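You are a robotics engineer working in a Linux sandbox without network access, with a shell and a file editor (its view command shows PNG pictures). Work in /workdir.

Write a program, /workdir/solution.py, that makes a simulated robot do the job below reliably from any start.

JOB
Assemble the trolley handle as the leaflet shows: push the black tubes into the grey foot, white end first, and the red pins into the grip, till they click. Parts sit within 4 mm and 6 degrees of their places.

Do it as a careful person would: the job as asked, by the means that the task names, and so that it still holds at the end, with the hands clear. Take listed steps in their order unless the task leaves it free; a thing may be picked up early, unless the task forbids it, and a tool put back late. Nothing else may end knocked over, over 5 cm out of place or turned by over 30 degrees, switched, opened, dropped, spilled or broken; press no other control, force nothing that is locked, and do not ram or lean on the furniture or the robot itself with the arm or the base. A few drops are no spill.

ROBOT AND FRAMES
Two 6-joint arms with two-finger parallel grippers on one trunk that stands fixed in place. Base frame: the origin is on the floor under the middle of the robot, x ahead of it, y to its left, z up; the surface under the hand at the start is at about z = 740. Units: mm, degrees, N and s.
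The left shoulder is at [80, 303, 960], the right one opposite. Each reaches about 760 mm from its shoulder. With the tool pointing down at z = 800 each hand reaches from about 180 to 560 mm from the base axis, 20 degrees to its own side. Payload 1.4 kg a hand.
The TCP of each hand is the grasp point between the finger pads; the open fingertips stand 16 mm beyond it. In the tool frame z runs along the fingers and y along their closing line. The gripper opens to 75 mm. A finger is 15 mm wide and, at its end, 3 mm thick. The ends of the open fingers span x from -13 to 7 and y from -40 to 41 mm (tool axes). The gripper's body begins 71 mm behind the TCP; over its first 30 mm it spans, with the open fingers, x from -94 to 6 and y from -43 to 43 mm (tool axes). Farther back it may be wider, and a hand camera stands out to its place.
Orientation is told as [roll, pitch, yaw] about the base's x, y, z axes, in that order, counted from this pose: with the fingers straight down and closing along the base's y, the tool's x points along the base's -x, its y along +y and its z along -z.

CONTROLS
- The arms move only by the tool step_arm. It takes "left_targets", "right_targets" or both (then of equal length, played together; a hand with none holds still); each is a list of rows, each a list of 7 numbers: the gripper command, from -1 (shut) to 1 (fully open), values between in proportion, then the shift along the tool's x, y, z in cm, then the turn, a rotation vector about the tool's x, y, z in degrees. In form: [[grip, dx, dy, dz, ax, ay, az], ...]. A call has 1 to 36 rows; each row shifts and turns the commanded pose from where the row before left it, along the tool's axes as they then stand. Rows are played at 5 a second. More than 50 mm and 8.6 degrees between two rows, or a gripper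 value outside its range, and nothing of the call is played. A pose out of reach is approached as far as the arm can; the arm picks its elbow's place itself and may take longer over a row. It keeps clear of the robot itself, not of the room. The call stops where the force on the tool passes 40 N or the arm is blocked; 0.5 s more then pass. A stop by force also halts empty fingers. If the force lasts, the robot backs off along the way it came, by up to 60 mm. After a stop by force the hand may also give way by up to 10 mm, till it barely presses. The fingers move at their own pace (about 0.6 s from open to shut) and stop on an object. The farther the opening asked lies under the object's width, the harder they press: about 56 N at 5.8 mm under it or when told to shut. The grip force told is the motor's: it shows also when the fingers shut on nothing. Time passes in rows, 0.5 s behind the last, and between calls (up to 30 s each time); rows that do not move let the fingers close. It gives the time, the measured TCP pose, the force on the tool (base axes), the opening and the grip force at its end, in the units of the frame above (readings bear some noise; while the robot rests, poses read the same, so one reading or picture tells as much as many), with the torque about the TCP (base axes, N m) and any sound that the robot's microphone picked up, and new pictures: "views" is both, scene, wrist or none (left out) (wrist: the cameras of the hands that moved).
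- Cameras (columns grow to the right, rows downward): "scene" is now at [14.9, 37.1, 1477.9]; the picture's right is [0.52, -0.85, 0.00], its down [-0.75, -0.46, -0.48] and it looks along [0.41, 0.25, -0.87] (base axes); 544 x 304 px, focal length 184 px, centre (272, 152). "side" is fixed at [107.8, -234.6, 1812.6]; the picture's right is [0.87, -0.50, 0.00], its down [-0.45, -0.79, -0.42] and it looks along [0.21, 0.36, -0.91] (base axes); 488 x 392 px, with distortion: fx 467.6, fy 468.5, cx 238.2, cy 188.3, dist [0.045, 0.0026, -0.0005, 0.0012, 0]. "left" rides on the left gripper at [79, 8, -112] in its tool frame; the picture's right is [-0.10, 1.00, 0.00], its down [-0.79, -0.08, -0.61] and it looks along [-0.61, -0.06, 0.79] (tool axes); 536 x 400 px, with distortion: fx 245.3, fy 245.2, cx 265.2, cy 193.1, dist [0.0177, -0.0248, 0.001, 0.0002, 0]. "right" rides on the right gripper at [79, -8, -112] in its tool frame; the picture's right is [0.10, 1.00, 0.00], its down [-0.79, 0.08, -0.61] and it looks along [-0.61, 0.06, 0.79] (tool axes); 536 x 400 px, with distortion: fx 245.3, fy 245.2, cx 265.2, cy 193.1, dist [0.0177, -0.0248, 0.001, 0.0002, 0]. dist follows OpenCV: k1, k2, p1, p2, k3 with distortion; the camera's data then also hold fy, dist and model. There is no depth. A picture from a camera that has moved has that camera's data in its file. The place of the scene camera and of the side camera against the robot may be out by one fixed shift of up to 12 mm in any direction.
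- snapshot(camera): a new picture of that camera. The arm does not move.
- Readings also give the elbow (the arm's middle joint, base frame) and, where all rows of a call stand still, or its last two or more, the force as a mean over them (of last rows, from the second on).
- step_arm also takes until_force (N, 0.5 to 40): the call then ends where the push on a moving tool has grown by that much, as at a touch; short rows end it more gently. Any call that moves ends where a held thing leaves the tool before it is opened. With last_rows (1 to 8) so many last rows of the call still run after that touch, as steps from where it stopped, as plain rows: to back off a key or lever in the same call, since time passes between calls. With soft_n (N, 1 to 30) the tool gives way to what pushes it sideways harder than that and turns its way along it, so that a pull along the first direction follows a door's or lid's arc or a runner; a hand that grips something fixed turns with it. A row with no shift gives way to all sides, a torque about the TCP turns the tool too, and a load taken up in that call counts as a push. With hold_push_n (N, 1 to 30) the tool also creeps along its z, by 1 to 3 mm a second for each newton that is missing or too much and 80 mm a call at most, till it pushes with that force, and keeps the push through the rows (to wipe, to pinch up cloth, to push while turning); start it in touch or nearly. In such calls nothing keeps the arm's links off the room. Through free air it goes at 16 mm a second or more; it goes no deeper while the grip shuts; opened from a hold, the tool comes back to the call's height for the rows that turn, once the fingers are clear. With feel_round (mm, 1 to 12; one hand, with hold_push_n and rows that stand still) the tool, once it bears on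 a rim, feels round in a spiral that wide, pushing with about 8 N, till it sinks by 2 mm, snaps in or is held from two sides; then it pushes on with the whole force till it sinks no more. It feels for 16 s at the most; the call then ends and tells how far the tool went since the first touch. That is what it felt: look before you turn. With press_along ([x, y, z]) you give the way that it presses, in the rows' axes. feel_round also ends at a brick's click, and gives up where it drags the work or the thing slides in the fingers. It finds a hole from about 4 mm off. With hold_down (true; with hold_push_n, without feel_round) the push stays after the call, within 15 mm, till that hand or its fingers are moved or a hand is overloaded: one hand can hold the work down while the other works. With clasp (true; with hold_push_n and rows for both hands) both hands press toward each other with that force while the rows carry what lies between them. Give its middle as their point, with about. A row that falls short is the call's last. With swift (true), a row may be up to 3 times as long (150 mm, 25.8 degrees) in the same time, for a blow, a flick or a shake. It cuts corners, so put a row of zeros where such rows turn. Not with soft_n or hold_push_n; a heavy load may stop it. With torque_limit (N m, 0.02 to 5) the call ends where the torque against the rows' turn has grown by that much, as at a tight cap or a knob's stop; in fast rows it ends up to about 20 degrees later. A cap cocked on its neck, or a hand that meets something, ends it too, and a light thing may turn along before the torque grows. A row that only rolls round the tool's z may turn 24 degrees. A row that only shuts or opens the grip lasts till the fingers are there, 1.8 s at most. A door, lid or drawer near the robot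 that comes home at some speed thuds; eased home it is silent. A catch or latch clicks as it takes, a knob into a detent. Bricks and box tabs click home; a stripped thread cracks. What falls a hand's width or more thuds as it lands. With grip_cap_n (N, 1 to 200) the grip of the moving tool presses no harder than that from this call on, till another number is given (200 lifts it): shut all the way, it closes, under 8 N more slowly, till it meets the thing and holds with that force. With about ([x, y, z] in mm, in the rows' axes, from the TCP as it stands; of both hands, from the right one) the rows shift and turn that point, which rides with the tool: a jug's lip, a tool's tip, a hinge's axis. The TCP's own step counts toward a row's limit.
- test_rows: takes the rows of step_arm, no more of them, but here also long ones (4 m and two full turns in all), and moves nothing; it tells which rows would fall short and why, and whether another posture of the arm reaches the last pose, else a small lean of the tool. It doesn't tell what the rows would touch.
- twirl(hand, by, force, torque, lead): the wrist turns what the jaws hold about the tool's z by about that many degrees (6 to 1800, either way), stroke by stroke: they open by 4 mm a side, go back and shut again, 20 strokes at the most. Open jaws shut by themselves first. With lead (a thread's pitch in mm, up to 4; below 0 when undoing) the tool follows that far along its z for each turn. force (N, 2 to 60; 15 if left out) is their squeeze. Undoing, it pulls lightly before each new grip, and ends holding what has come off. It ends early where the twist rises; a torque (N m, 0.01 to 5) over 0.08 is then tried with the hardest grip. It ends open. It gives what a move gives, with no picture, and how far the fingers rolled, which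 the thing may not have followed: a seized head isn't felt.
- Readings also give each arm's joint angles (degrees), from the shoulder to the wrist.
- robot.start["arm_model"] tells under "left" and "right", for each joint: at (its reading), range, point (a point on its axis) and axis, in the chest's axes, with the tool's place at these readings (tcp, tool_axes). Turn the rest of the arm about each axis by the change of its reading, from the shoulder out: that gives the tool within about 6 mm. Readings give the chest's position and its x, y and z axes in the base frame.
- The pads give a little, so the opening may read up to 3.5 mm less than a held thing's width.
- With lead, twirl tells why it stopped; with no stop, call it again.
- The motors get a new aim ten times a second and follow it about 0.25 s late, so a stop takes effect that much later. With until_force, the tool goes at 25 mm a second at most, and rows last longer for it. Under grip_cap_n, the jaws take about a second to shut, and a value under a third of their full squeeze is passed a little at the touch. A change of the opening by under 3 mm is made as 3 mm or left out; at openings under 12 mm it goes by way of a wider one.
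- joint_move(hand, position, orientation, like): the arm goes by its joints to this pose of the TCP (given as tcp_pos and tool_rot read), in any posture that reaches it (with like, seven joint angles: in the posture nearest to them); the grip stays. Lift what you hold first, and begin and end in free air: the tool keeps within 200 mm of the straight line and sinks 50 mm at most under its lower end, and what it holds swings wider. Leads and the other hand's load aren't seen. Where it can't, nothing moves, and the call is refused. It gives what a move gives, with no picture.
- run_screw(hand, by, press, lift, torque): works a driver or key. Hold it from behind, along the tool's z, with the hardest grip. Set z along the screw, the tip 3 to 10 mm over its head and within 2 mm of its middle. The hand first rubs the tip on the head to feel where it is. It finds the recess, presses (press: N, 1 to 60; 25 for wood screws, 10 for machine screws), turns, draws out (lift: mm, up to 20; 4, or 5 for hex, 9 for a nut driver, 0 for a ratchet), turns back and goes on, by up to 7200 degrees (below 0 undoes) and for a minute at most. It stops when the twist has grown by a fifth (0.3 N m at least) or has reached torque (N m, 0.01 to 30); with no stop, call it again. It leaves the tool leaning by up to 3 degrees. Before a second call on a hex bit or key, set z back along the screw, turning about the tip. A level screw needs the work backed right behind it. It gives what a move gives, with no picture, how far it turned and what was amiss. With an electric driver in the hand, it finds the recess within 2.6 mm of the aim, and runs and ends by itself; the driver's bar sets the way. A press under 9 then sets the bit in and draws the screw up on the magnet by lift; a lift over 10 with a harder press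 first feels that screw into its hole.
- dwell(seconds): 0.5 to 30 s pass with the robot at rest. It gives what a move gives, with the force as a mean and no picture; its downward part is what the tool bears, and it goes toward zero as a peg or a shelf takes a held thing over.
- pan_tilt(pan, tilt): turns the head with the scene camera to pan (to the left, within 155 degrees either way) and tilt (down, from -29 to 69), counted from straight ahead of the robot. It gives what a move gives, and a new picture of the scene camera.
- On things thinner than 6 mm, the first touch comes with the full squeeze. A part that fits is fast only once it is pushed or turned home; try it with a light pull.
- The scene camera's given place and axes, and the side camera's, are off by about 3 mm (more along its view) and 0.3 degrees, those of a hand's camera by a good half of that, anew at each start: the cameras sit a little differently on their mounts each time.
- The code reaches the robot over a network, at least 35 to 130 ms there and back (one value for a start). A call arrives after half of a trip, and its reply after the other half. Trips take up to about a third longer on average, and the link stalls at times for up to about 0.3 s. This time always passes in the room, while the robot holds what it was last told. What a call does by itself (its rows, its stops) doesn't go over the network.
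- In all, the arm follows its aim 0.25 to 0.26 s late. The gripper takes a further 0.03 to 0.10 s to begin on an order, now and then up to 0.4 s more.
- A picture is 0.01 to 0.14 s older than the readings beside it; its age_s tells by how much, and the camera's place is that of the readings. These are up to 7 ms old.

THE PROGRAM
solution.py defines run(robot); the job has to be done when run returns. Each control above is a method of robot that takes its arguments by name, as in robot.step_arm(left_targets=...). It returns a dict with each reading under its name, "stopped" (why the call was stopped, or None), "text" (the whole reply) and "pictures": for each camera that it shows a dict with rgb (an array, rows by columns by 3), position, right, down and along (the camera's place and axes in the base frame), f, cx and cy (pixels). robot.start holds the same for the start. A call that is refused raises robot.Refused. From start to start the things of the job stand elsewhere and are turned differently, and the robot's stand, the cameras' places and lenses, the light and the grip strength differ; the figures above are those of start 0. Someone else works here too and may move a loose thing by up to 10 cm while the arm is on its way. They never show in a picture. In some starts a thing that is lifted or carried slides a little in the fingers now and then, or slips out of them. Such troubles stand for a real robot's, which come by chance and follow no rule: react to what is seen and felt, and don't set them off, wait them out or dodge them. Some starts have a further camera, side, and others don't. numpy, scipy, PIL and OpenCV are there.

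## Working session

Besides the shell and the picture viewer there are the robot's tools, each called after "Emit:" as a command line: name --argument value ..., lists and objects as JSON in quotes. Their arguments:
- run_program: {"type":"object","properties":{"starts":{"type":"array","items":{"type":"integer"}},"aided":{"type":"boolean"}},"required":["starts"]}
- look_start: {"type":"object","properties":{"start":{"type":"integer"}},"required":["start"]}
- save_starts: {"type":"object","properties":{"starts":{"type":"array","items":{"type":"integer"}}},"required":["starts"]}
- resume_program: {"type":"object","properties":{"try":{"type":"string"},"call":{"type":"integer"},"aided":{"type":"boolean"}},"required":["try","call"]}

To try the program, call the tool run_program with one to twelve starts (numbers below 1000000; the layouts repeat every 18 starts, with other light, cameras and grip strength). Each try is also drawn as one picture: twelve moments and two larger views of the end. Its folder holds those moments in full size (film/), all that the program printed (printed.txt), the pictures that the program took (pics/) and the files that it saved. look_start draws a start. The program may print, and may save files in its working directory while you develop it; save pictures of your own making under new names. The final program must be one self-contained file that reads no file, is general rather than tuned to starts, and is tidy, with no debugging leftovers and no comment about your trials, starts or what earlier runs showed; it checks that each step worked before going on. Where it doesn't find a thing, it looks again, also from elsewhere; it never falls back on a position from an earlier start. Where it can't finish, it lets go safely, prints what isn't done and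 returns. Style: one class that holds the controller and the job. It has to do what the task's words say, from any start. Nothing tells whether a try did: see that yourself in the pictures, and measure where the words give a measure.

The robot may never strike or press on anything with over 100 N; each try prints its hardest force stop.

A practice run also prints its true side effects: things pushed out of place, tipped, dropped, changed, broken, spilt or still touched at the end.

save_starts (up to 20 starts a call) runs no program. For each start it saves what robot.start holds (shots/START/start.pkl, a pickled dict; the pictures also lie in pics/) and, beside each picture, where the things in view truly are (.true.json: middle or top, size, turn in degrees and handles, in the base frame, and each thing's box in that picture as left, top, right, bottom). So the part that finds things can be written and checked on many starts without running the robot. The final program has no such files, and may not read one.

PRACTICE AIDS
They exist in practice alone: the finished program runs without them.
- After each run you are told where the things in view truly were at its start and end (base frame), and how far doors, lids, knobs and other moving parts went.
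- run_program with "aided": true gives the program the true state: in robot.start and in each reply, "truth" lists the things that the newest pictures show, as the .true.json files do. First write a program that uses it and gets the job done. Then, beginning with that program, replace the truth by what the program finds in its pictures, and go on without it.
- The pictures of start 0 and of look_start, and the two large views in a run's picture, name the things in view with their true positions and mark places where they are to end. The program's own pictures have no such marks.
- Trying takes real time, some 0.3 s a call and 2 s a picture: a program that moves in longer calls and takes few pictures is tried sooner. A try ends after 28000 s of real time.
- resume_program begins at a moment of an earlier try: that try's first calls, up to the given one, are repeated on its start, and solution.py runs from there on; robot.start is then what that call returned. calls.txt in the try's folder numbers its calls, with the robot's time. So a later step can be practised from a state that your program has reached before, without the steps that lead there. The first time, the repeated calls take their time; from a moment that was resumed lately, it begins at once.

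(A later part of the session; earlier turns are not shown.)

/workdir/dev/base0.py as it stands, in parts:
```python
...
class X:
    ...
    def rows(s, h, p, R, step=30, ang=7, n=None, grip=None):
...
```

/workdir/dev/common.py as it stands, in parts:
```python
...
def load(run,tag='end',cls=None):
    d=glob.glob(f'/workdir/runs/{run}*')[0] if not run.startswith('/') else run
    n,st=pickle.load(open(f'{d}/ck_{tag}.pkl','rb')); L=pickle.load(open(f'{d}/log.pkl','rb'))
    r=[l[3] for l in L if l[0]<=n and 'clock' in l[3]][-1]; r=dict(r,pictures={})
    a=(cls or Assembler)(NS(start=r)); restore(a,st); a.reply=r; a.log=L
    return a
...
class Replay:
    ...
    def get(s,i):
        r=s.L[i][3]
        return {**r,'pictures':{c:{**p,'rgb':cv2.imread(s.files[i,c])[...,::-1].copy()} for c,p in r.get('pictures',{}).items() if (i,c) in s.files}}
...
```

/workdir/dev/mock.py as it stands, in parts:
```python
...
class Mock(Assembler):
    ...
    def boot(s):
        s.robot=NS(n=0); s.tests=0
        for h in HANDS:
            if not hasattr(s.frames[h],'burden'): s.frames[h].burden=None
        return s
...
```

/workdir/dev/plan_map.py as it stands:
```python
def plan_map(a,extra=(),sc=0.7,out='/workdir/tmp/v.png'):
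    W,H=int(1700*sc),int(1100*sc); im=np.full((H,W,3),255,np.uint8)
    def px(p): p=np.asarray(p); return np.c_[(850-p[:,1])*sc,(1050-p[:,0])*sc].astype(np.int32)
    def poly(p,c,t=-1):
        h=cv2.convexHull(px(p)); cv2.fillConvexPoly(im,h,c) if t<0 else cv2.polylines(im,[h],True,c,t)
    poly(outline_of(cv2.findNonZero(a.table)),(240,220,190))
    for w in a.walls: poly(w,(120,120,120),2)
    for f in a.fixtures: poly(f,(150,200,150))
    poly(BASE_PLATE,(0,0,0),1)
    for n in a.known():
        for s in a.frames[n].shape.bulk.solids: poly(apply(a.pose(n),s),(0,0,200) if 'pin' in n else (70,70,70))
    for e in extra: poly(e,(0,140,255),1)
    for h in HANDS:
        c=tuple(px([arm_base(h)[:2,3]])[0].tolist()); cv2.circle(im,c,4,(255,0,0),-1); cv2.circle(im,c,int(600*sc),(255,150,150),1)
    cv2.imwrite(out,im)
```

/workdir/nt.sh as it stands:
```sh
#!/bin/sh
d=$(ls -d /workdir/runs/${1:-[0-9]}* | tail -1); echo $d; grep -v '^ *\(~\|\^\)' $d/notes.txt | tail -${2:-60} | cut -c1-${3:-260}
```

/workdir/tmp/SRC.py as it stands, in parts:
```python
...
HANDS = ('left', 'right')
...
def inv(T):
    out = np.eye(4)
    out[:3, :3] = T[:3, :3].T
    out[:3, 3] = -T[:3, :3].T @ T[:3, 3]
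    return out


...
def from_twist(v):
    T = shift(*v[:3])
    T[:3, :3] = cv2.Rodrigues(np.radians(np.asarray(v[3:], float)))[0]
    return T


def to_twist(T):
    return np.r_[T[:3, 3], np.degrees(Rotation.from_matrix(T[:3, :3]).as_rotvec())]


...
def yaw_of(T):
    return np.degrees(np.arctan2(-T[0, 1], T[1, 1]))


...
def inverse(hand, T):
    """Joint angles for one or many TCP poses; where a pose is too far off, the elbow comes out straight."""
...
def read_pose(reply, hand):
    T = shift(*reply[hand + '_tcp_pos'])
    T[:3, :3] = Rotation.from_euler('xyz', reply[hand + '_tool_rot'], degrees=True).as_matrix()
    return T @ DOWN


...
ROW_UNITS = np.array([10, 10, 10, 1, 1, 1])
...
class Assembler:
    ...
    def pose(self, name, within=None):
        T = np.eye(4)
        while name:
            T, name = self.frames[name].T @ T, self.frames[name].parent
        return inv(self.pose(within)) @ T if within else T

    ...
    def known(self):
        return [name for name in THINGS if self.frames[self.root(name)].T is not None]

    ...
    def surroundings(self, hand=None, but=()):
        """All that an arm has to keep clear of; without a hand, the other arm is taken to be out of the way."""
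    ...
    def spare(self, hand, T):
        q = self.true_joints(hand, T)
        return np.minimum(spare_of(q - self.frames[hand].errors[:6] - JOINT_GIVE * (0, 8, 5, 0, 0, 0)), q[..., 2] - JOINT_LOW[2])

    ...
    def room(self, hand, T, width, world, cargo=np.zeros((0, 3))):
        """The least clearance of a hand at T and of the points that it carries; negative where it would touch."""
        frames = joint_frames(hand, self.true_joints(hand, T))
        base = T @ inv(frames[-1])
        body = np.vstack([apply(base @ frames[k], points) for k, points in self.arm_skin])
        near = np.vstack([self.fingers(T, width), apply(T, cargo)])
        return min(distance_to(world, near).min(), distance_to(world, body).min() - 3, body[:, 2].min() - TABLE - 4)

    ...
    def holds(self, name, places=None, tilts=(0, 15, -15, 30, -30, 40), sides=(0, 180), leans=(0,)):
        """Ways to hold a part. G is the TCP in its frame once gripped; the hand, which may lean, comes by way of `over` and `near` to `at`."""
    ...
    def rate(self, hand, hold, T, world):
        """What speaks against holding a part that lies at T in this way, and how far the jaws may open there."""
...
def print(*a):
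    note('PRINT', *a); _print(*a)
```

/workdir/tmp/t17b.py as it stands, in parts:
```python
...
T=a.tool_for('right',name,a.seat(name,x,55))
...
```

```bash
cd /workdir && python3 - <<'E'
import pickle,numpy as np
L=pickle.load(open('runs/042_start100/log.pkl','rb'))
for n,name,kw,r in L:
    if 304<=n<=316 or 411<=n<=431:
        h='left' if n>400 else ('left' if 'left_targets' in kw else 'right')
        if name=='test_rows': print(n,name,list(kw),len(list(kw.values())[0]),r['text'][:200]); continue
        print(n,name,{k:(len(v) if isinstance(v,list) else v) for k,v in kw.items()},r.get(h+'_tcp_pos'),r.get(h+'_tool_rot'),r.get(h+'_joint angles'),r.get(h+'_ft_force'),r['clock'], [x for x in r['text'].split('\n') if ':' not in x[:22] or 'stopped' in x])
print([l for l in L if l[0]==429][0][3]['text'])
E
```

```text
304 test_rows ['left_targets'] 18 left hand would fall short: row 16, 17, 18 (row 16: the arm would meet the robot's body; short by 11.0 mm and 1.0 degrees; no clear posture reaches the last pose from here; it does with the tool turne
305 step_arm {'right_targets': 2, 'views': 'none'} [210.5, -564.0, 969.7] [-1.1, -23.0, -43.7] [-61.1, -4.4, 0.0, 111.6, 50.5, 84.4, -16.0] [0.4, -0.1, -0.7] 293.9 ["right joints allow a turn about the tool's z of: [140.0, -100.0]"]
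306 test_rows ['right_targets'] 31 right hand would fall short: row 10, 11, 12, 13, 14, 15, 16, 17, 18, 19, 20, 21, 22, 23, 24, 25, 26, 27, 28, 29, 30 (row 10: the arm would meet the robot's body; short by 30.0 mm and 2.0 degrees; no c
307 test_rows ['right_targets'] 20 every row is in reach
308 test_rows ['right_targets'] 21 every row is in reach
309 step_arm {'right_targets': 6, 'views': 'none'} [322.5, -562.1, 967.5] [-0.1, -23.3, -44.3] [-45.0, 9.7, 0.0, 97.4, 49.6, 89.8, -0.6] [-1.9, 0.4, -0.7] 296.0 ["right joints allow a turn about the tool's z of: [120.0, -120.0]"]
310 step_arm {'right_targets': 28, 'views': 'none'} [289.9, 168.5, 809.8] [18.5, -0.6, -2.9] [56.9, 53.7, 0.0, 68.0, 41.9, 81.2, 60.9] [-1.0, -2.3, 0.8] 302.2 ["right joints allow a turn about the tool's z of: [50.0, -180.0]"]
311 step_arm {'right_targets': 8, 'views': 'none'} [174.1, 265.9, 815.0] [19.1, 0.5, -2.6] [72.9, 65.0, 0.0, 45.4, 51.2, 84.9, 76.5] [-0.7, -2.2, 0.7] 304.4 ["right joints allow a turn about the tool's z of: [0.0, 0.0]"]
312 step_arm {'right_targets': 1, 'views': 'wrist'} [174.0, 265.8, 814.9] [19.1, 0.5, -2.6] [72.9, 65.0, 0.0, 45.4, 51.2, 84.9, 76.5] [0.0, -1.5, 0.6] 305.2 ["right joints allow a turn about the tool's z of: [0.0, 0.0]"]
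313 step_arm {'right_targets': 7, 'views': 'none'} [174.0, 265.2, 805.9] [18.9, 0.5, -2.7] [72.9, 65.4, 0.0, 46.8, 49.7, 84.9, 76.5] [0.0, -0.6, 0.9] 307.0 ["right hand out of reach, approached as far as the arm can: row 4 (row 4: the arm would meet the robot's body; short by 5.0 mm and 0.0 degrees)", "right joints allow a turn about the tool's z of: [0.0, 0.0]"]
314 step_arm {'right_targets': 3, 'views': 'none'} [173.8, 265.1, 805.5] [18.8, 0.5, -2.7] [72.9, 65.4, 0.0, 46.9, 49.6, 84.9, 76.5] [1.4, 0.4, 1.0] 308.2 ["right joints allow a turn about the tool's z of: [0.0, 0.0]"]
315 step_arm {'right_targets': 9, 'views': 'none'} [175.3, 263.3, 865.3] [19.0, 0.3, -2.5] [72.7, 63.5, 0.0, 37.0, 61.2, 84.9, 76.1] [-1.0, -5.6, -1.0] 310.6 ["right joints allow a turn about the tool's z of: [20.0, -10.0]"]
316 joint_move {'hand': 'right', 'position': 3, 'orientation': 3, 'like': 7} [176.2, 263.5, 865.6] [19.0, 0.3, -2.5] [72.7, 63.6, 0.0, 36.7, 61.3, 84.9, 76.1] [0.6, 1.2, 0.2] 311.4 []
411 test_rows ['left_targets'] 19 left hand would fall short: row 15, 16, 17, 18, 19 (row 15: the arm would meet the robot's body; short by 11.0 mm and 0.0 degrees; no clear posture reaches the last pose from here)
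412 step_arm {'left_targets': 2, 'views': 'none'} [254.6, 473.8, 958.7] [2.1, -12.1, 25.2] [-40.0, -4.2, 0.0, 112.6, 59.4, 89.0, -14.5] [0.2, -0.1, -0.6] 340.1 ["left joints allow a turn about the tool's z of: [110.0, -140.0]"]
413 test_rows ['left_targets'] 14 left hand would fall short: row 10, 11, 12, 13, 14 (row 10: the arm would meet the robot's body; short by 15.0 mm and 3.0 degrees; another posture of the arm reaches the last pose)
414 test_rows ['left_targets'] 25 every row is in reach
415 test_rows ['left_targets'] 27 every row is in reach
416 step_arm {'left_targets': 26, 'views': 'none'} [184.4, 248.1, 800.1] [0.7, 13.7, -29.7] [25.9, 11.9, 0.0, 142.6, 39.1, 91.6, -3.7] [0.5, 0.9, 0.2] 346.2 ["left joints allow a turn about the tool's z of: [60.0, 0.0]"]
417 step_arm {'left_targets': 1, 'views': 'wrist'} [184.4, 248.2, 800.1] [0.7, 13.7, -29.7] [25.9, 11.9, 0.0, 142.6, 39.1, 91.6, -3.7] [1.0, 0.3, -0.1] 347.0 ["left joints allow a turn about the tool's z of: [60.0, 0.0]"]
418 step_arm {'left_targets': 34, 'views': 'none'} [183.3, 249.9, 797.4] [0.5, 14.1, -18.5] [21.1, 12.6, 0.0, 142.8, 38.6, 89.9, 2.5] [-0.3, 0.1, -0.6] 355.0 ["left joints allow a turn about the tool's z of: [70.0, -110.0]"]
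419 step_arm {'left_targets': 34, 'views': 'none'} [184.2, 253.2, 794.5] [0.2, 13.5, 15.0] [7.4, 10.6, 0.0, 146.0, 35.9, 85.1, 21.9] [2.4, 0.5, -1.7] 362.4 ["left joints allow a turn about the tool's z of: [0.0, -70.0]"]
420 step_arm {'left_targets': 34, 'views': 'none'} [182.3, 256.6, 790.6] [0.0, 13.3, 47.0] [-5.1, 5.9, 0.0, 153.1, 30.9, 81.2, 41.2] [1.1, -0.3, 0.0] 369.8 ["left joints allow a turn about the tool's z of: [20.0, 0.0]"]
421 step_arm {'left_targets': 34, 'views': 'none'} [183.1, 255.3, 790.9] [-0.1, 13.5, 48.1] [-5.2, 5.9, 0.0, 153.1, 30.9, 80.8, 42.1] [1.8, -0.3, -0.1] 377.2 ["left joints allow a turn about the tool's z of: [30.0, -30.0]"]
422 step_arm {'left_targets': 34, 'views': 'none'} [221.4, 223.3, 843.4] [-12.6, 16.5, 70.4] [-6.7, -14.7, 0.0, 156.4, 33.9, 69.8, 66.3] [0.6, -1.0, 0.0] 384.6 ["left joints allow a turn about the tool's z of: [50.0, -30.0]"]
423 step_arm {'left_targets': 34, 'views': 'none'} [177.5, 234.8, 847.3] [-14.9, 13.3, 55.6] [-11.0, -23.5, 0.0, 159.6, 42.6, 70.2, 46.6] [1.4, -0.2, 1.1] 392.0 ["left joints allow a turn about the tool's z of: [20.0, -20.0]"]
424 step_arm {'left_targets': 2, 'views': 'none'} [177.4, 234.8, 847.3] [-14.9, 13.3, 55.6] [-11.0, -23.5, 0.0, 159.6, 42.6, 70.2, 46.6] [0.5, 0.4, 0.0] 392.9 ["left joints allow a turn about the tool's z of: [20.0, -20.0]"]
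425 step_arm {'left_targets': 2, 'views': 'none'} [177.4, 234.8, 847.2] [-14.9, 13.3, 55.6] [-11.0, -23.5, 0.0, 159.6, 42.6, 70.2, 46.6] [-0.1, -1.1, -0.3] 393.9 ["left joints allow a turn about the tool's z of: [20.0, -20.0]"]
426 step_arm {'left_targets': 2, 'views': 'none'} [177.3, 234.8, 847.2] [-14.9, 13.3, 55.6] [-11.0, -23.5, 0.0, 159.6, 42.6, 70.2, 46.6] [0.4, 0.3, 0.1] 395.0 ["left joints allow a turn about the tool's z of: [20.0, -20.0]"]
427 step_arm {'left_targets': 2, 'views': 'none'} [177.3, 234.8, 847.2] [-14.8, 13.3, 55.6] [-11.0, -23.5, 0.0, 159.6, 42.6, 70.2, 46.6] [0.9, -0.7, 0.4] 396.0 ["left joints allow a turn about the tool's z of: [20.0, -20.0]"]
428 step_arm {'left_targets': 22, 'views': 'none'} [299.5, 259.9, 783.8] [-2.2, 13.7, 92.6] [-10.3, 14.8, 0.0, 143.8, 21.0, 76.2, 82.7] [-1.0, 0.3, 1.0] 401.0 ["left joints allow a turn about the tool's z of: [220.0, -30.0]"]
429 step_arm {'left_targets': 13, 'views': 'none'} [236.5, 149.1, 814.9] [-0.6, 14.8, 31.5] [22.9, 17.1, 0.0, 130.4, 40.7, 77.7, 53.6] [-0.1, -0.9, -0.9] 404.2 ["left joints allow a turn about the tool's z of: [180.0, -60.0]"]
430 test_rows ['left_targets'] 13 left hand would fall short: row 1, 2, 3, 4, 5, 6 (row 1: the arm would meet the robot's body; short by 58.0 mm and 29.0 degrees; another posture of the arm reaches the last pose)
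431 test_rows ['left_targets'] 25 left hand would fall short: row 1, 2, 3, 4, 5, 6 (row 1: the arm would meet the robot's body; short by 55.0 mm and 28.0 degrees; another posture of the arm reaches the last pose)
clock: 404.2
left_tcp_pos: [236.5, 149.1, 814.9]
left_tool_rot: [-0.6, 14.8, 31.5]
left_ft_force: [-0.1, -0.9, -0.9]
left_torque: [0.01, -0.03, -0.02]
left_gripper_width: 0.0
left_grasp_force: 38.7
left_joint angles: [22.9, 17.1, 0.0, 130.4, 40.7, 77.7, 53.6]
left_elbow: [149.9, 261.9, 1212.0]
right_tcp_pos: [208.5, -562.9, 967.3]
right_tool_rot: [-1.1, -22.9, -44.2]
right_ft_force: [0.7, -0.4, -0.3]
right_torque: [0.01, 0.03, 0.01]
right_gripper_width: 0.0
right_grasp_force: 43.8
right_joint angles: [-61.3, -4.8, 0.0, 112.4, 50.1, 84.5, -15.7]
right_elbow: [59.1, -298.1, 1223.0]
left joints allow a turn about the tool's z of: [180.0, -60.0]
chest position: [0.0, 0.1, 959.9]
chest axes: [[1.0, 0.0, 0.0], [0.0, 1.0, 0.0], [0.0, 0.0, 1.0]]
head pan, tilt: [-0.1, 58.0]
```

View /workdir/runs/042_start100/film.png

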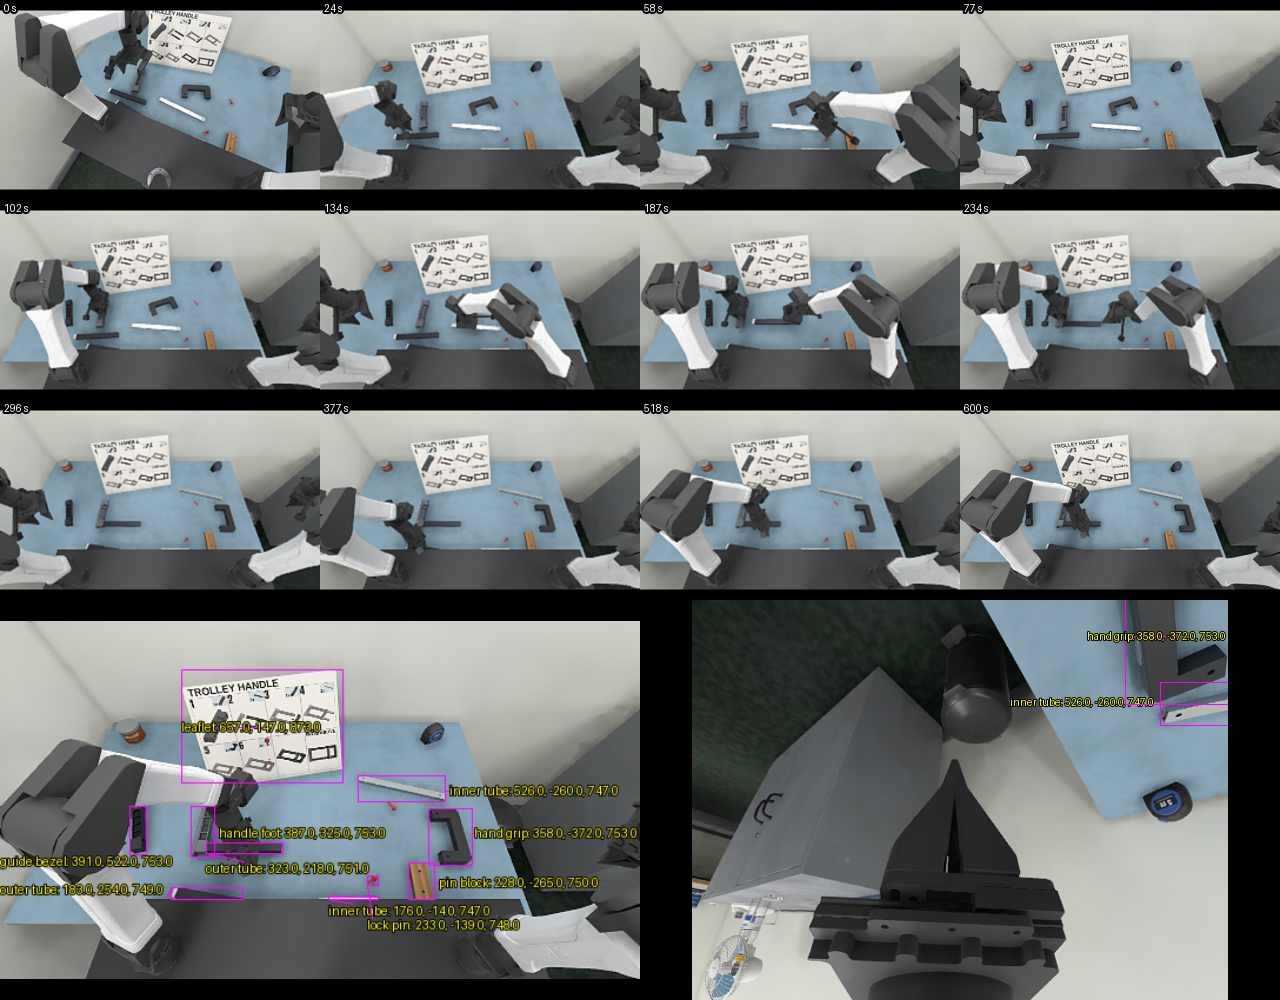

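```bash
cd /workdir && cat > tmp/t1.py <<'E'
exec(open('/workdir/dev/common.py').read())
L=pickle.load(open('runs/042_start100/log.pkl','rb'))
cmd=None
for n,name,kw,r in L:
    if name=='start': cmd=read_pose(r,'left')
    if name=='step_arm' and 'left_targets' in kw:
        for row in kw['left_targets']: cmd=cmd@from_twist(np.array(row[1:])*ROW_UNITS)
        if 412<=n<=429:
            print(n,'cmd',cmd[:3,3],inverse('left',cmd),'meas',inverse('left',read_pose(r,'left')),'diff',to_twist(inv(cmd)@read_pose(r,'left')), r['stopped'],[x[:200] for x in r['text'].split('\n') if not x.startswith(('left_','right_','chest','head','clock','left joints','right joints'))])
E
python3 tmp/t1.py
```

```text
412 cmd [255.5 473.7 960.1] [-40.   -4.3 112.4  59.6  88.7 -14.5] meas [-40.   -4.3 112.7  59.4  89.  -14.5] diff [ 1.1  0.4  1.2 -0.2  0.2 -0.1] None []
416 cmd [182.8 246.9 799.9] [ 26.3  11.2 143.3  38.7  91.5  -3.2] meas [ 25.9  11.8 142.7  39.2  91.6  -3.7] diff [-0.7  1.9 -0.4 -0.   0.5  0.2] None []
417 cmd [182.8 246.9 799.9] [ 26.3  11.2 143.3  38.7  91.5  -3.2] meas [ 25.8  11.8 142.7  39.2  91.6  -3.8] diff [-0.7  2.  -0.3 -0.   0.5  0.2] None []
418 cmd [181.2 249.9 797. ] [ 20.7  12.5 143.2  38.5  89.5   3.4] meas [ 21.1  12.6 142.8  38.7  89.9   2.5] diff [-1.8  0.6 -0.9 -0.5 -0.2  1.3] None []
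419 cmd [183.  252.7 794.7] [  7.   10.1 146.6  35.7  84.8  22.5] meas [  7.3  10.7 146.   35.9  85.1  21.8] diff [-1.3  0.2 -0.1 -0.4  0.1  1. ] None []
420 cmd [181.  257.7 789.8] [-10.6   2.5 157.3  28.5  79.4  49.9] meas [ -5.1   6.  153.1  30.9  81.2  41.1] diff [ 0.6 -1.7 -0.7 -3.7 -0.1 13.9] None []
421 cmd [180.7 263.2 787.2] [-23.6 -14.6 172.   23.   76.2  82.7] meas [ -5.3   5.9 153.1  30.9  80.8  42.1] diff [  8.9  -0.1  -1.6 -14.8   0.5  56.5] None []
422 cmd [225.4 274.8 839.1] [-16.7 -48.9 172.   37.9  78.8 115. ] meas [ -6.8 -14.6 156.3  33.9  69.8  66.2] diff [ 37.8  35.4  -0.5 -17.4  11.1  53.7] None []
423 cmd [188.8 242.3 840.1] [ -0.3 -63.  172.   52.4  83.6 115. ] meas [-11.1 -23.5 159.5  42.7  70.2  46.5] diff [  4.2  11.3  -9.5 -12.8  14.   53.6] None []
424 cmd [188.2 242.5 839.8] [ -0.3 -63.  172.   52.5  83.6 115. ] meas [-11.1 -23.6 159.5  42.7  70.2  46.5] diff [  4.6  10.9  -9.6 -12.7  14.1  53.6] None []
425 cmd [188.2 242.5 839.8] [ -0.3 -63.  172.   52.5  83.6 115. ] meas [-11.1 -23.6 159.5  42.7  70.2  46.5] diff [  4.5  10.9  -9.5 -12.7  14.1  53.6] None []
426 cmd [188.2 242.5 839.8] [ -0.3 -63.  172.   52.5  83.6 115. ] meas [-11.1 -23.6 159.6  42.7  70.2  46.5] diff [  4.5  11.   -9.6 -12.7  14.1  53.6] None []
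427 cmd [188.2 242.5 839.8] [ -0.3 -63.  172.   52.5  83.6 115. ] meas [-11.  -23.5 159.5  42.7  70.2  46.6] diff [  4.5  11.   -9.6 -12.7  14.   53.6] None []
428 cmd [237.1 361.1 778.5] [-43.8  -1.7 166.8   8.7  77.  106.9] meas [-10.3  14.8 143.8  21.   76.1  82.6] diff [103.   56.7  18.4 -13.8   1.7  55.4] None []
429 cmd [297.6 248.8 813.3] [ -7.8   9.9 140.2  30.9  75.8  80.4] meas [ 22.9  17.2 130.4  40.7  77.7  53.6] diff [ 98.9  58.4  21.9 -14.9   1.5  54.8] None []
```

```bash
cd /workdir && ./nt.sh 042_start35 400 200 | sed -n '/CK 1outer/,$p' | head -16; cat > tmp/t2.py <<'E'
exec(open('/workdir/dev/mock.py').read())
exec(open('/workdir/dev/plan_map.py').read())
a=load('042_start35','end',Mock).boot()
print([(n,a.pose(n)[:3,3].round(),round(yaw_of(a.pose(n)))) for n in a.known()])
plan_map(a,sc=0.6)
name='bezel'; T=a.pose(name); world=a.surroundings(None,[name])
for h in a.holds(name):
    P=T@np.array([h.at,h.near,h.over]); sp=a.spare('left',P)
    if sp.min()>-6: print(h.G[:3,3], 'tilt',np.degrees(np.arccos(-h.G[2,2])).round(),sp,[round(float(a.room('left',p,h.width+14,world)),1) for p in P], a.rate('left',h,T,world))
print(a.failed_grasps)
E
python3 tmp/t2.py
```

```text
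CK 1outer call 365 t 568.3
[365 568s] join bezel 0
[365 568s] fetch bezel
[365 568s] set_free bezel
[365 568s] drag bezel
[375 591s] search
[378 597s] overview
[384 611s] set_free bezel
[384 611s] drag bezel
[384 611s] put_aside inner 1
PRINT Trouble: cannot get the bezel into the right hand
   at Trouble attempt:1976 > fit_next:1997 > join:1946 > enter:1902 > fetch:1704
[384 611s] recover
[384 611s] search
[387 614s] join bezel 0
[387 614s] fetch bezel
[('foot', array([422.,   4., 753.]), -11), ('outer 1', array([338., -89., 751.]), -11), ('outer 2', array([ 466., -113.,  751.]), -11), ('bezel', array([679., 174., 753.]), -68), ('inner 1', array([587., -34., 746.]), -10), ('inner 2', array([ 460., -589.,  747.]), -25), ('grip', array([ 274., -551.,  753.]), 53), ('pin 1', array([ 377., -575.,  745.]), -52), ('pin 2', array([ 538., -201.,  748.]), -130)]
[-69.3   0.    7.5] tilt 30.0 [ 4.9  3.6 -3.8] [23.3, 53.3, 83.3] (inf, 0)
[array([[ -0. ,   0.6,   0.8, 745.7],
       [  1. ,   0. ,   0. , 216.7],
       [ -0. ,   0.8,  -0.6, 775.1],
       [  0. ,   0. ,   0. ,   1. ]])]
```

View /workdir/tmp/v.png

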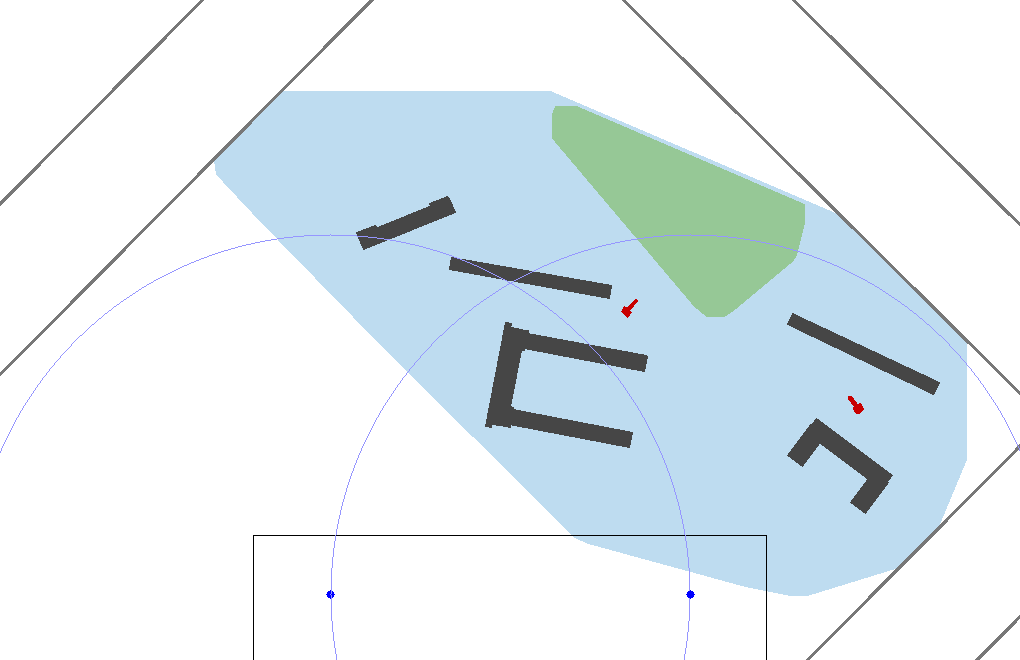

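```bash
cd /workdir && cat > tmp/t3.py <<'E'
exec(open('/workdir/dev/common.py').read())
for d in sorted(glob.glob('runs/04[02]_*')):
    L=pickle.load(open(d+'/log.pkl','rb')); cmd={}; rows=[]
    for n,name,kw,r in L:
        if name=='start': cmd={h:read_pose(r,h) for h in HANDS}
        if name=='joint_move': cmd[kw['hand']]=read_pose(r,kw['hand'])
        if name=='step_arm':
            for h in HANDS:
                for row in kw.get(h+'_targets',[]): cmd[h]=cmd[h]@from_twist(np.array(row[1:])*ROW_UNITS)
            if r['stopped']: cmd={h:read_pose(r,h) for h in HANDS}
            elif 'out of reach' in r['text']:
                for h in HANDS:
                    if h+'_targets' in kw: cmd[h]=read_pose(r,h)
            for h in HANDS:
                if h+'_targets' in kw:
                    e=to_twist(inv(cmd[h])@read_pose(r,h)); rows.append((n,h,np.linalg.norm(e[:3]),np.linalg.norm(e[3:]),len(kw[h+'_targets']),np.linalg.norm(r[h+'_ft_force'])))
    print(d[5:],'shift',[(r[0],r[1][0],round(r[2]),round(r[5])) for r in sorted(rows,key=lambda r:-r[2])[:3]],'turn',[(r[0],r[1][0],round(r[3]),round(r[5])) for r in sorted(rows,key=lambda r:-r[3])[:3]])
E
python3 tmp/t3.py
```

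```text
040_start100 shift [(484, 'l', 32, 18), (485, 'l', 32, 16), (486, 'l', 32, 17)] turn [(175, 'r', 2, 2), (176, 'r', 2, 2), (448, 'r', 2, 3)]
040_start105 shift [(563, 'l', 39, 18), (565, 'l', 39, 18), (571, 'l', 39, 17)] turn [(206, 'r', 3, 2), (205, 'r', 2, 2), (179, 'r', 2, 2)]
040_start107 shift [(334, 'l', 67, 18), (332, 'l', 67, 19), (337, 'l', 67, 18)] turn [(338, 'l', 9, 17), (355, 'l', 9, 16), (337, 'l', 9, 18)]
040_start115 shift [(433, 'l', 38, 18), (755, 'l', 38, 18), (435, 'l', 37, 17)] turn [(100, 'r', 3, 2), (101, 'r', 2, 1), (400, 'r', 2, 2)]
040_start123 shift [(328, 'l', 33, 18), (325, 'l', 33, 18), (327, 'l', 33, 18)] turn [(671, 'r', 5, 7), (678, 'r', 4, 5), (551, 'r', 4, 6)]
040_start125 shift [(313, 'l', 68, 17), (321, 'l', 68, 17), (315, 'l', 68, 17)] turn [(335, 'l', 9, 15), (331, 'l', 9, 17), (333, 'l', 9, 17)]
040_start136 shift [(228, 'l', 23, 16), (230, 'l', 23, 17), (234, 'l', 23, 18)] turn [(216, 'r', 2, 2), (217, 'r', 2, 2), (219, 'r', 2, 3)]
040_start143 shift [(316, 'l', 68, 18), (318, 'l', 68, 17), (322, 'l', 68, 18)] turn [(381, 'l', 9, 17), (316, 'l', 9, 18), (318, 'l', 9, 17)]
040_start154 shift [(166, 'r', 11, 3), (167, 'r', 10, 1), (599, 'l', 10, 2)] turn [(590, 'l', 1, 1), (591, 'l', 1, 2), (359, 'l', 1, 1)]
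040_start161 shift [(398, 'l', 68, 18), (406, 'l', 68, 17), (412, 'l', 68, 16)] turn [(414, 'l', 9, 18), (420, 'l', 8, 18), (412, 'l', 8, 16)]
040_start95 shift [(505, 'l', 30, 15), (507, 'l', 30, 17), (520, 'l', 30, 17)] turn [(177, 'r', 3, 1), (178, 'r', 3, 2), (197, 'r', 2, 2)]
040_start97 shift [(720, 'l', 37, 18), (370, 'l', 37, 18), (371, 'l', 37, 19)] turn [(116, 'r', 3, 2), (117, 'r', 3, 4), (721, 'l', 2, 18)]
042_start100 shift [(428, 'l', 119, 1), (429, 'l', 117, 1), (422, 'l', 52, 1)] turn [(421, 'l', 58, 2), (422, 'l', 57, 1), (428, 'l', 57, 1)]
042_start123 shift [(561, 'l', 39, 17), (563, 'l', 39, 18), (566, 'l', 39, 17)] turn [(251, 'r', 3, 2), (230, 'r', 3, 2), (231, 'r', 3, 1)]
042_start125 shift [(351, 'l', 67, 18), (353, 'l', 67, 17), (359, 'l', 67, 18)] turn [(626, 'l', 9, 16), (617, 'l', 8, 17), (619, 'l', 8, 16)]
042_start143 shift [(330, 'l', 69, 18), (332, 'l', 69, 17), (336, 'l', 69, 18)] turn [(622, 'l', 9, 17), (624, 'l', 9, 17), (620, 'l', 9, 18)]
042_start154 shift [(493, 'l', 45, 18), (495, 'l', 45, 18), (498, 'l', 45, 18)] turn [(1012, 'l', 4, 17), (997, 'l', 3, 16), (996, 'l', 3, 18)]
042_start23 shift [(474, 'l', 31, 17), (476, 'l', 31, 18), (480, 'l', 31, 17)] turn [(149, 'r', 3, 2), (150, 'r', 3, 2), (231, 'r', 2, 2)]
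042_start25 shift [(540, 'l', 39, 18), (541, 'l', 39, 18), (542, 'l', 39, 17)] turn [(104, 'r', 3, 2), (105, 'r', 3, 2), (262, 'r', 2, 1)]
042_start28 shift [(932, 'l', 41, 19), (934, 'l', 41, 17), (940, 'l', 41, 18)] turn [(1056, 'l', 3, 18), (1055, 'l', 3, 18), (1240, 'l', 3, 18)]
042_start33 shift [(527, 'l', 37, 18), (529, 'l', 37, 18), (535, 'l', 37, 18)] turn [(316, 'r', 3, 2), (317, 'r', 3, 1), (194, 'r', 2, 2)]
042_start35 shift [(327, 'l', 68, 18), (329, 'l', 68, 18), (331, 'l', 68, 17)] turn [(327, 'l', 9, 18), (329, 'l', 9, 18), (331, 'l', 9, 17)]
042_start46 shift [(731, 'l', 33, 17), (705, 'l', 33, 17), (707, 'l', 33, 17)] turn [(460, 'r', 3, 1), (406, 'r', 3, 2), (400, 'r', 3, 2)]
042_start53 shift [(325, 'l', 67, 17), (323, 'l', 67, 17), (331, 'l', 67, 17)] turn [(599, 'l', 9, 17), (332, 'l', 9, 16), (323, 'l', 9, 17)]
```

```bash
cd /workdir && for s in 28 46 154; do echo == $s; ./nt.sh 042_start$s 2000 170 | grep -v "true \[\|^shove\|release\|^review" | sed -n '1,/CK 1outer/p' | tr '\n' ';' | cut -c1-2600; echo; done; ./nt.sh 042_start28 2000 230 | sed -n '/CK 5grip/,/CK 7pin/p' | grep -v "true \["
```

```text
== 28
/workdir/runs/042_start28;[0 0s] survey;[0 0s] overview;[33 67s] search;[33 67s] overview;CK survey call 44 t 92.4;[44 92s] put_aside inner 1;[104 104s] shift_part right inner 1;[104 104s] grasp right inner 1;[131 148s] shift_part left foot;[131 148s] grasp left foot;site [390. 150. 753.] 5.0;CK foot call 151 t 176.5;[151 176s] join outer 2 -65.0;[151 176s] fetch outer 2;[221 176s] set_free outer 2;[221 176s] drag outer 2;[221 176s] put_aside inner 2;[221 176s] put_aside outer 1;[266 210s] shift_part left outer 1;[266 210s] grasp left outer 1;[385 256s] shift_part left outer 2;[385 256s] grasp left outer 2;PRINT Trouble: no way to take the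 outer 2;   at Trouble attempt:1976 > fit_next:1997 > join:1946 > enter:1902 > fetch:1701 > relocate:1545 > shift_part:1468 > grasp:1370;[386 256s] recover;[386 256s] search;[386 256s] join outer 2 -65.0;[386 256s] fetch outer 2;[558 256s] set_free outer 2;[558 256s] drag outer 2;[567 295s] search;[794 323s] overview;[803 336s] grasp right outer 2;[819 364s] grasp left foot;[829 381s] engage outer 2 -65.0;[840 397s] slide outer 2 -65.0 2;[844 405s] snap_home outer 2 -65.0;press [855] 18 skew [ 0. -7.] stroke 2.0 tips [1.2 1.5 0.6] SNAP;CK 0outer call 860 t 431.9;[860 432s] join outer 1 65.0;[860 432s] put_aside grip;[866 438s] shift_part right grip;[866 438s] grasp right grip;[885 469s] fetch outer 1;[885 469s] shift_part left outer 1;[887 477s] grasp left outer 1;[910 517s] grasp right outer 1;[922 536s] grasp left foot;[933 554s] engage outer 1 65.0;[956 583s] slide outer 1 65.0 2;[960 590s] snap_home outer 1 65.0;press [974] 18 skew [ 0. -7.] stroke 2.0 tips [ 1.8 -0.1  0.6] ;press [983] 23 skew [-2.3 -7.7] stroke 2.9 tips [-1.4  1.9  0.3] ;press [991] 27 skew [-0.6 -8. ] stroke 3.0 tips [-1.   4.3  1.4] SNAP;CK 1outer call 996 t 647.2;

== 46
/workdir/runs/042_start46;[0 0s] survey;[0 0s] overview;[33 65s] search;[33 65s] overview;CK survey call 44 t 88.4;[50 97s] shift_part left foot;[50 97s] grasp left foot;site [390. 315. 753.] 5.0;CK foot call 68 t 122.2;[68 122s] join outer 1 -65.0;[68 122s] put_aside inner 1;[121 129s] shift_part left inner 1;[121 129s] grasp left inner 1;[140 160s] put_aside grip;[140 160s] shift_part right grip;[142 166s] grasp right grip;[168 208s] fetch outer 1;[169 208s] grasp right outer 1;[184 231s] grasp left foot;[195 248s] engage outer 1 -65.0;[203 261s] slide outer 1 -65.0 2;[207 268s] snap_home outer 1 -65.0;press [217] 18 skew [ 0.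 -7.] stroke 2.0 tips [ 1.6  0.6 -0.7] SNAP;CK 0outer call 222 t 295.4;[222 295s] join outer 2 65.0;[222 295s] fetch outer 2;[288 313s] shift_part left outer 2;[288 313s] grasp left outer 2;PRINT Trouble: no free way for the left hand;   at Trouble attempt:1976 > fit_next:1997 > join:1946 > enter:1902 > fetch:1701 > relocate:1545 > shift_part:1470 > lay_down:1473 > travel:1212;[303 332s] recover;[316 351s] search;[316 351s] join outer 2 65.0;[316 351s] fetch outer 2;[354 353s] shift_part left outer 2;[354 353s] grasp left outer 2;PRINT Trouble: no way to take the outer 2;   at Trouble attempt:1976 > fit_next:1997 > join:1946 > enter:1902 > fetch:1701 > relocate:1545 > shift_part:1468 > grasp:1370;[360 366s] recover;[360 366s] search;[360 366s] join outer 2 65.0;[360 366s] fetch outer 2;[363 372s] grasp right outer 2;[382 402s] grasp left foot;[392 417s] engage outer 2 65.0;[415 446s] slide outer 2 65.0 2;[419 454s] snap_home outer 2 65.0;press [429] 18 skew [ 0. -7.] stroke 2.0 tips [-2.1  3.4 -4.2] ;press [441] 23 skew [ 2.6 -1.8] stroke 6.9 tips [ 0.3  7.3 -1.5] ;press [451] 27 skew [2.2 0. ] stroke 4.2 tips [-2.   3.4 -3.1] ;press [460] 31 skew [4.8 4. ] stroke 2.0 tips [2.1 5.4 6.5] ;PRINT Trouble: the outer 2 does not snap in;   at Trouble attempt:1976 > fit_next:1997 > join:1956 > snap_home:1874;[461 522s] recover;[466 530s] search;[466 530s] join outer 2 65.0;[469 536s] grasp left foot;[477 547s] snap_home outer 2 65.0;press [487] 18 skew [ 0. -7.] stroke 2.0 tips [ 1.3 -0.7 -2. ] ;press [495] 23 skew [-1.7 -4.5] stroke 2.0 tips [ 2.1  0.4 -0.2] ;press [505] 27 skew [-4.3 -4.2] stroke 2.0 tips [-0.7 -0.7 -2.1] ;press [515] 31 skew [-3.4 -1.6] stroke 2.0 tips [1.9 2.  1.5] SNAP;CK 1outer call 520 t 616.6;

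== 154
/workdir/runs/042_start154;[0 0s] survey;[0 0s] overview;[33 67s] search;[33 67s] overview;CK survey call 47 t 96.4;[47 96s] put_aside inner 1;[101 110s] shift_part left inner 1;[101 110s] grasp left inner 1;[120 142s] put_aside grip;[120 142s] shift_part right grip;[122 148s] grasp right grip;[151 198s] shift_part left foot;[151 198s] grasp left foot;site [405. 105. 753.] -0.0;CK foot call 169 t 224.5;[169 224s] join outer 2 -65.0;[169 224s] fetch outer 2;[175 224s] set_free outer 2;[175 224s] drag outer 2;[175 224s] put_aside inner 2;[175 224s] put_aside outer 1;[219 246s] shift_part left outer 1;[219 246s] grasp left outer 1;[284 281s] set_free outer 2;[284 281s] drag outer 2;[293 307s] search;[296 309s] overview;[348 325s] shift_part left outer 2;[348 325s] grasp left outer 2;[373 363s] grasp right outer 2;[387 383s] grasp left foot;[396 398s] engage outer 2 -65.0;[410 418s] slide outer 2 -65.0 2;[414 426s] snap_home outer 2 -65.0;press [425] 18 skew [ 0. -7.] stroke 2.0 tips [ 1.1  1.1 -0.3] ;press [434] 23 skew [-1.4 -6.6] stroke 3.1 tips [2.3 1.5 0.4] ;press [442] 27 skew [-4.3 -7. ] stroke 4.3 tips [-2.5  3.9 -0.1] SNAP;CK 0outer call 447 t 480.4;[447 480s] join outer 1 65.0;[447 480s] fetch outer 1;[447 480s] shift_part left outer 1;[449 485s] grasp left outer 1;[469 521s] grasp right outer 1;[485 544s] grasp left foot;[494 561s] engage outer 1 65.0;[514 587s] slide outer 1 65.0 2;[518 594s] snap_home outer 1 65.0;press [530] 18 skew [ 0. -7.] stroke 2.0 tips [-0.4  0.5 -1.2] SNAP;CK 1outer call 535 t 624.9;

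CK 5grip call 1362 t 1250.5
[1362 1250s] join pin 1 65.0
[1362 1250s] fetch pin 1
[1384 1260s] shift_part right pin 1
[1384 1260s] grasp right pin 1
[1403 1290s] release right
[1426 1297s] shift_part right pin 1
[1426 1297s] grasp right pin 1
[1442 1327s] release right
[1446 1333s] grasp right pin 1
[1463 1363s] engage pin 1 65.0
shove 20 0 [1471] off [ 0.7 20.1 -0.6] rot [-0.1 -0.  -0.3] FR [0.1, -0.4, 1.0] FL [-0.7, 1.9, 0.5] w 0.0 13.1
shove 14 0.3 [1472] off [ 0.9 16.7 -1. ] rot [-0.2 -0.  -0.3] FR [-1.9, 0.4, 2.5] FL [-0.6, 0.3, 0.0] w 0.0 13.1
shove 8 4 [1473] off [ 0.1 14.8 -1. ] rot [-0.7  0.2  0.1] FR [1.0, -0.6, 1.5] FL [-0.8, 1.5, 0.3] w 0.0 13.1
[1474 1379s] slide pin 1 65.0 6
shove 6 1.5 [1475] off [-0.5 15.  -1.2] rot [-0.8 -0.  -0.1] FR [-1.7, -0.9, 3.8] FL [1.1, 1.1, 0.8] w 0.0 13.1
shove 6 4.5 [1477] off [ 0.7 10.3 -0.9] rot [-0.7  0.2 -0.4] FR [-3.5, 0.1, 2.0] FL [0.5, 1.1, 0.2] w 0.0 13.1
[1477 1386s] release right
[1482 1396s] snap_home pin 1 65.0
press [1494] 13 skew [ 0. -0.] stroke 8.8 tips [-0.5  2.5 -0.6] 
PRINT Trouble: stopped in row 8 (right hand): the force on the tool passed its limit at 40 N (the readings are from after the stop); the commanded pose is now the measured one
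   at Trouble attempt:1976 > fit_next:1997 > join:1953 > snap_home:1864 > press:2098 > press:1781 > follow:1125 > send:1079 > step:1099
[1502 1428s] recover
[1502 1428s] release right
[1504 1432s] set_command right
[1505 1433s] set_command left
[1506 1433s] search
[1506 1433s] join pin 1 65.0
review pin 1 -0.3
CK 6pin call 1509 t 1436.5
[1509 1436s] join pin 2 -65.0
[1509 1436s] fetch pin 2
[1509 1436s] grasp right pin 2
PRINT Trouble: no way to stand the pin 2 in its hole
   at Trouble attempt:1976 > fit_next:1997 > join:1946 > enter_pin:1929
[1522 1454s] recover
[1528 1462s] release right
[1532 1467s] search
[1532 1467s] join pin 2 -65.0
[1532 1467s] fetch pin 2
[1532 1467s] grasp right pin 2
[1549 1495s] engage pin 2 -65.0
shove 20 0 [1560] off [-0.2 19.9  0.2] rot [-0.1 -0.1  0.3] FR [-0.3, 0.0, 0.8] FL [-1.3, 1.2, -0.8] w 0.0 13.4
shove 14 0.3 [1561] off [-0.1 15.8 -0.8] rot [-0.1  0.1  0. ] FR [-0.7, 0.4, -0.3] FL [-1.1, 1.5, 0.4] w 0.0 13.4
shove 8 4 [1562] off [-0.2  8.7  0.2] rot [-0.2 -0.2  0.1] FR [-1.7, 0.6, -0.8] FL [-0.6, 0.7, -0.3] w 0.0 13.4
[1563 1515s] slide pin 2 -65.0 6
[1563 1515s] release right
[1568 1525s] snap_home pin 2 -65.0
press [1580] 13 skew [ 0. -0.] stroke 8.2 tips [0.9 6.9 0.2] SNAP
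CK 7pin call 1582 t 1547.9
```

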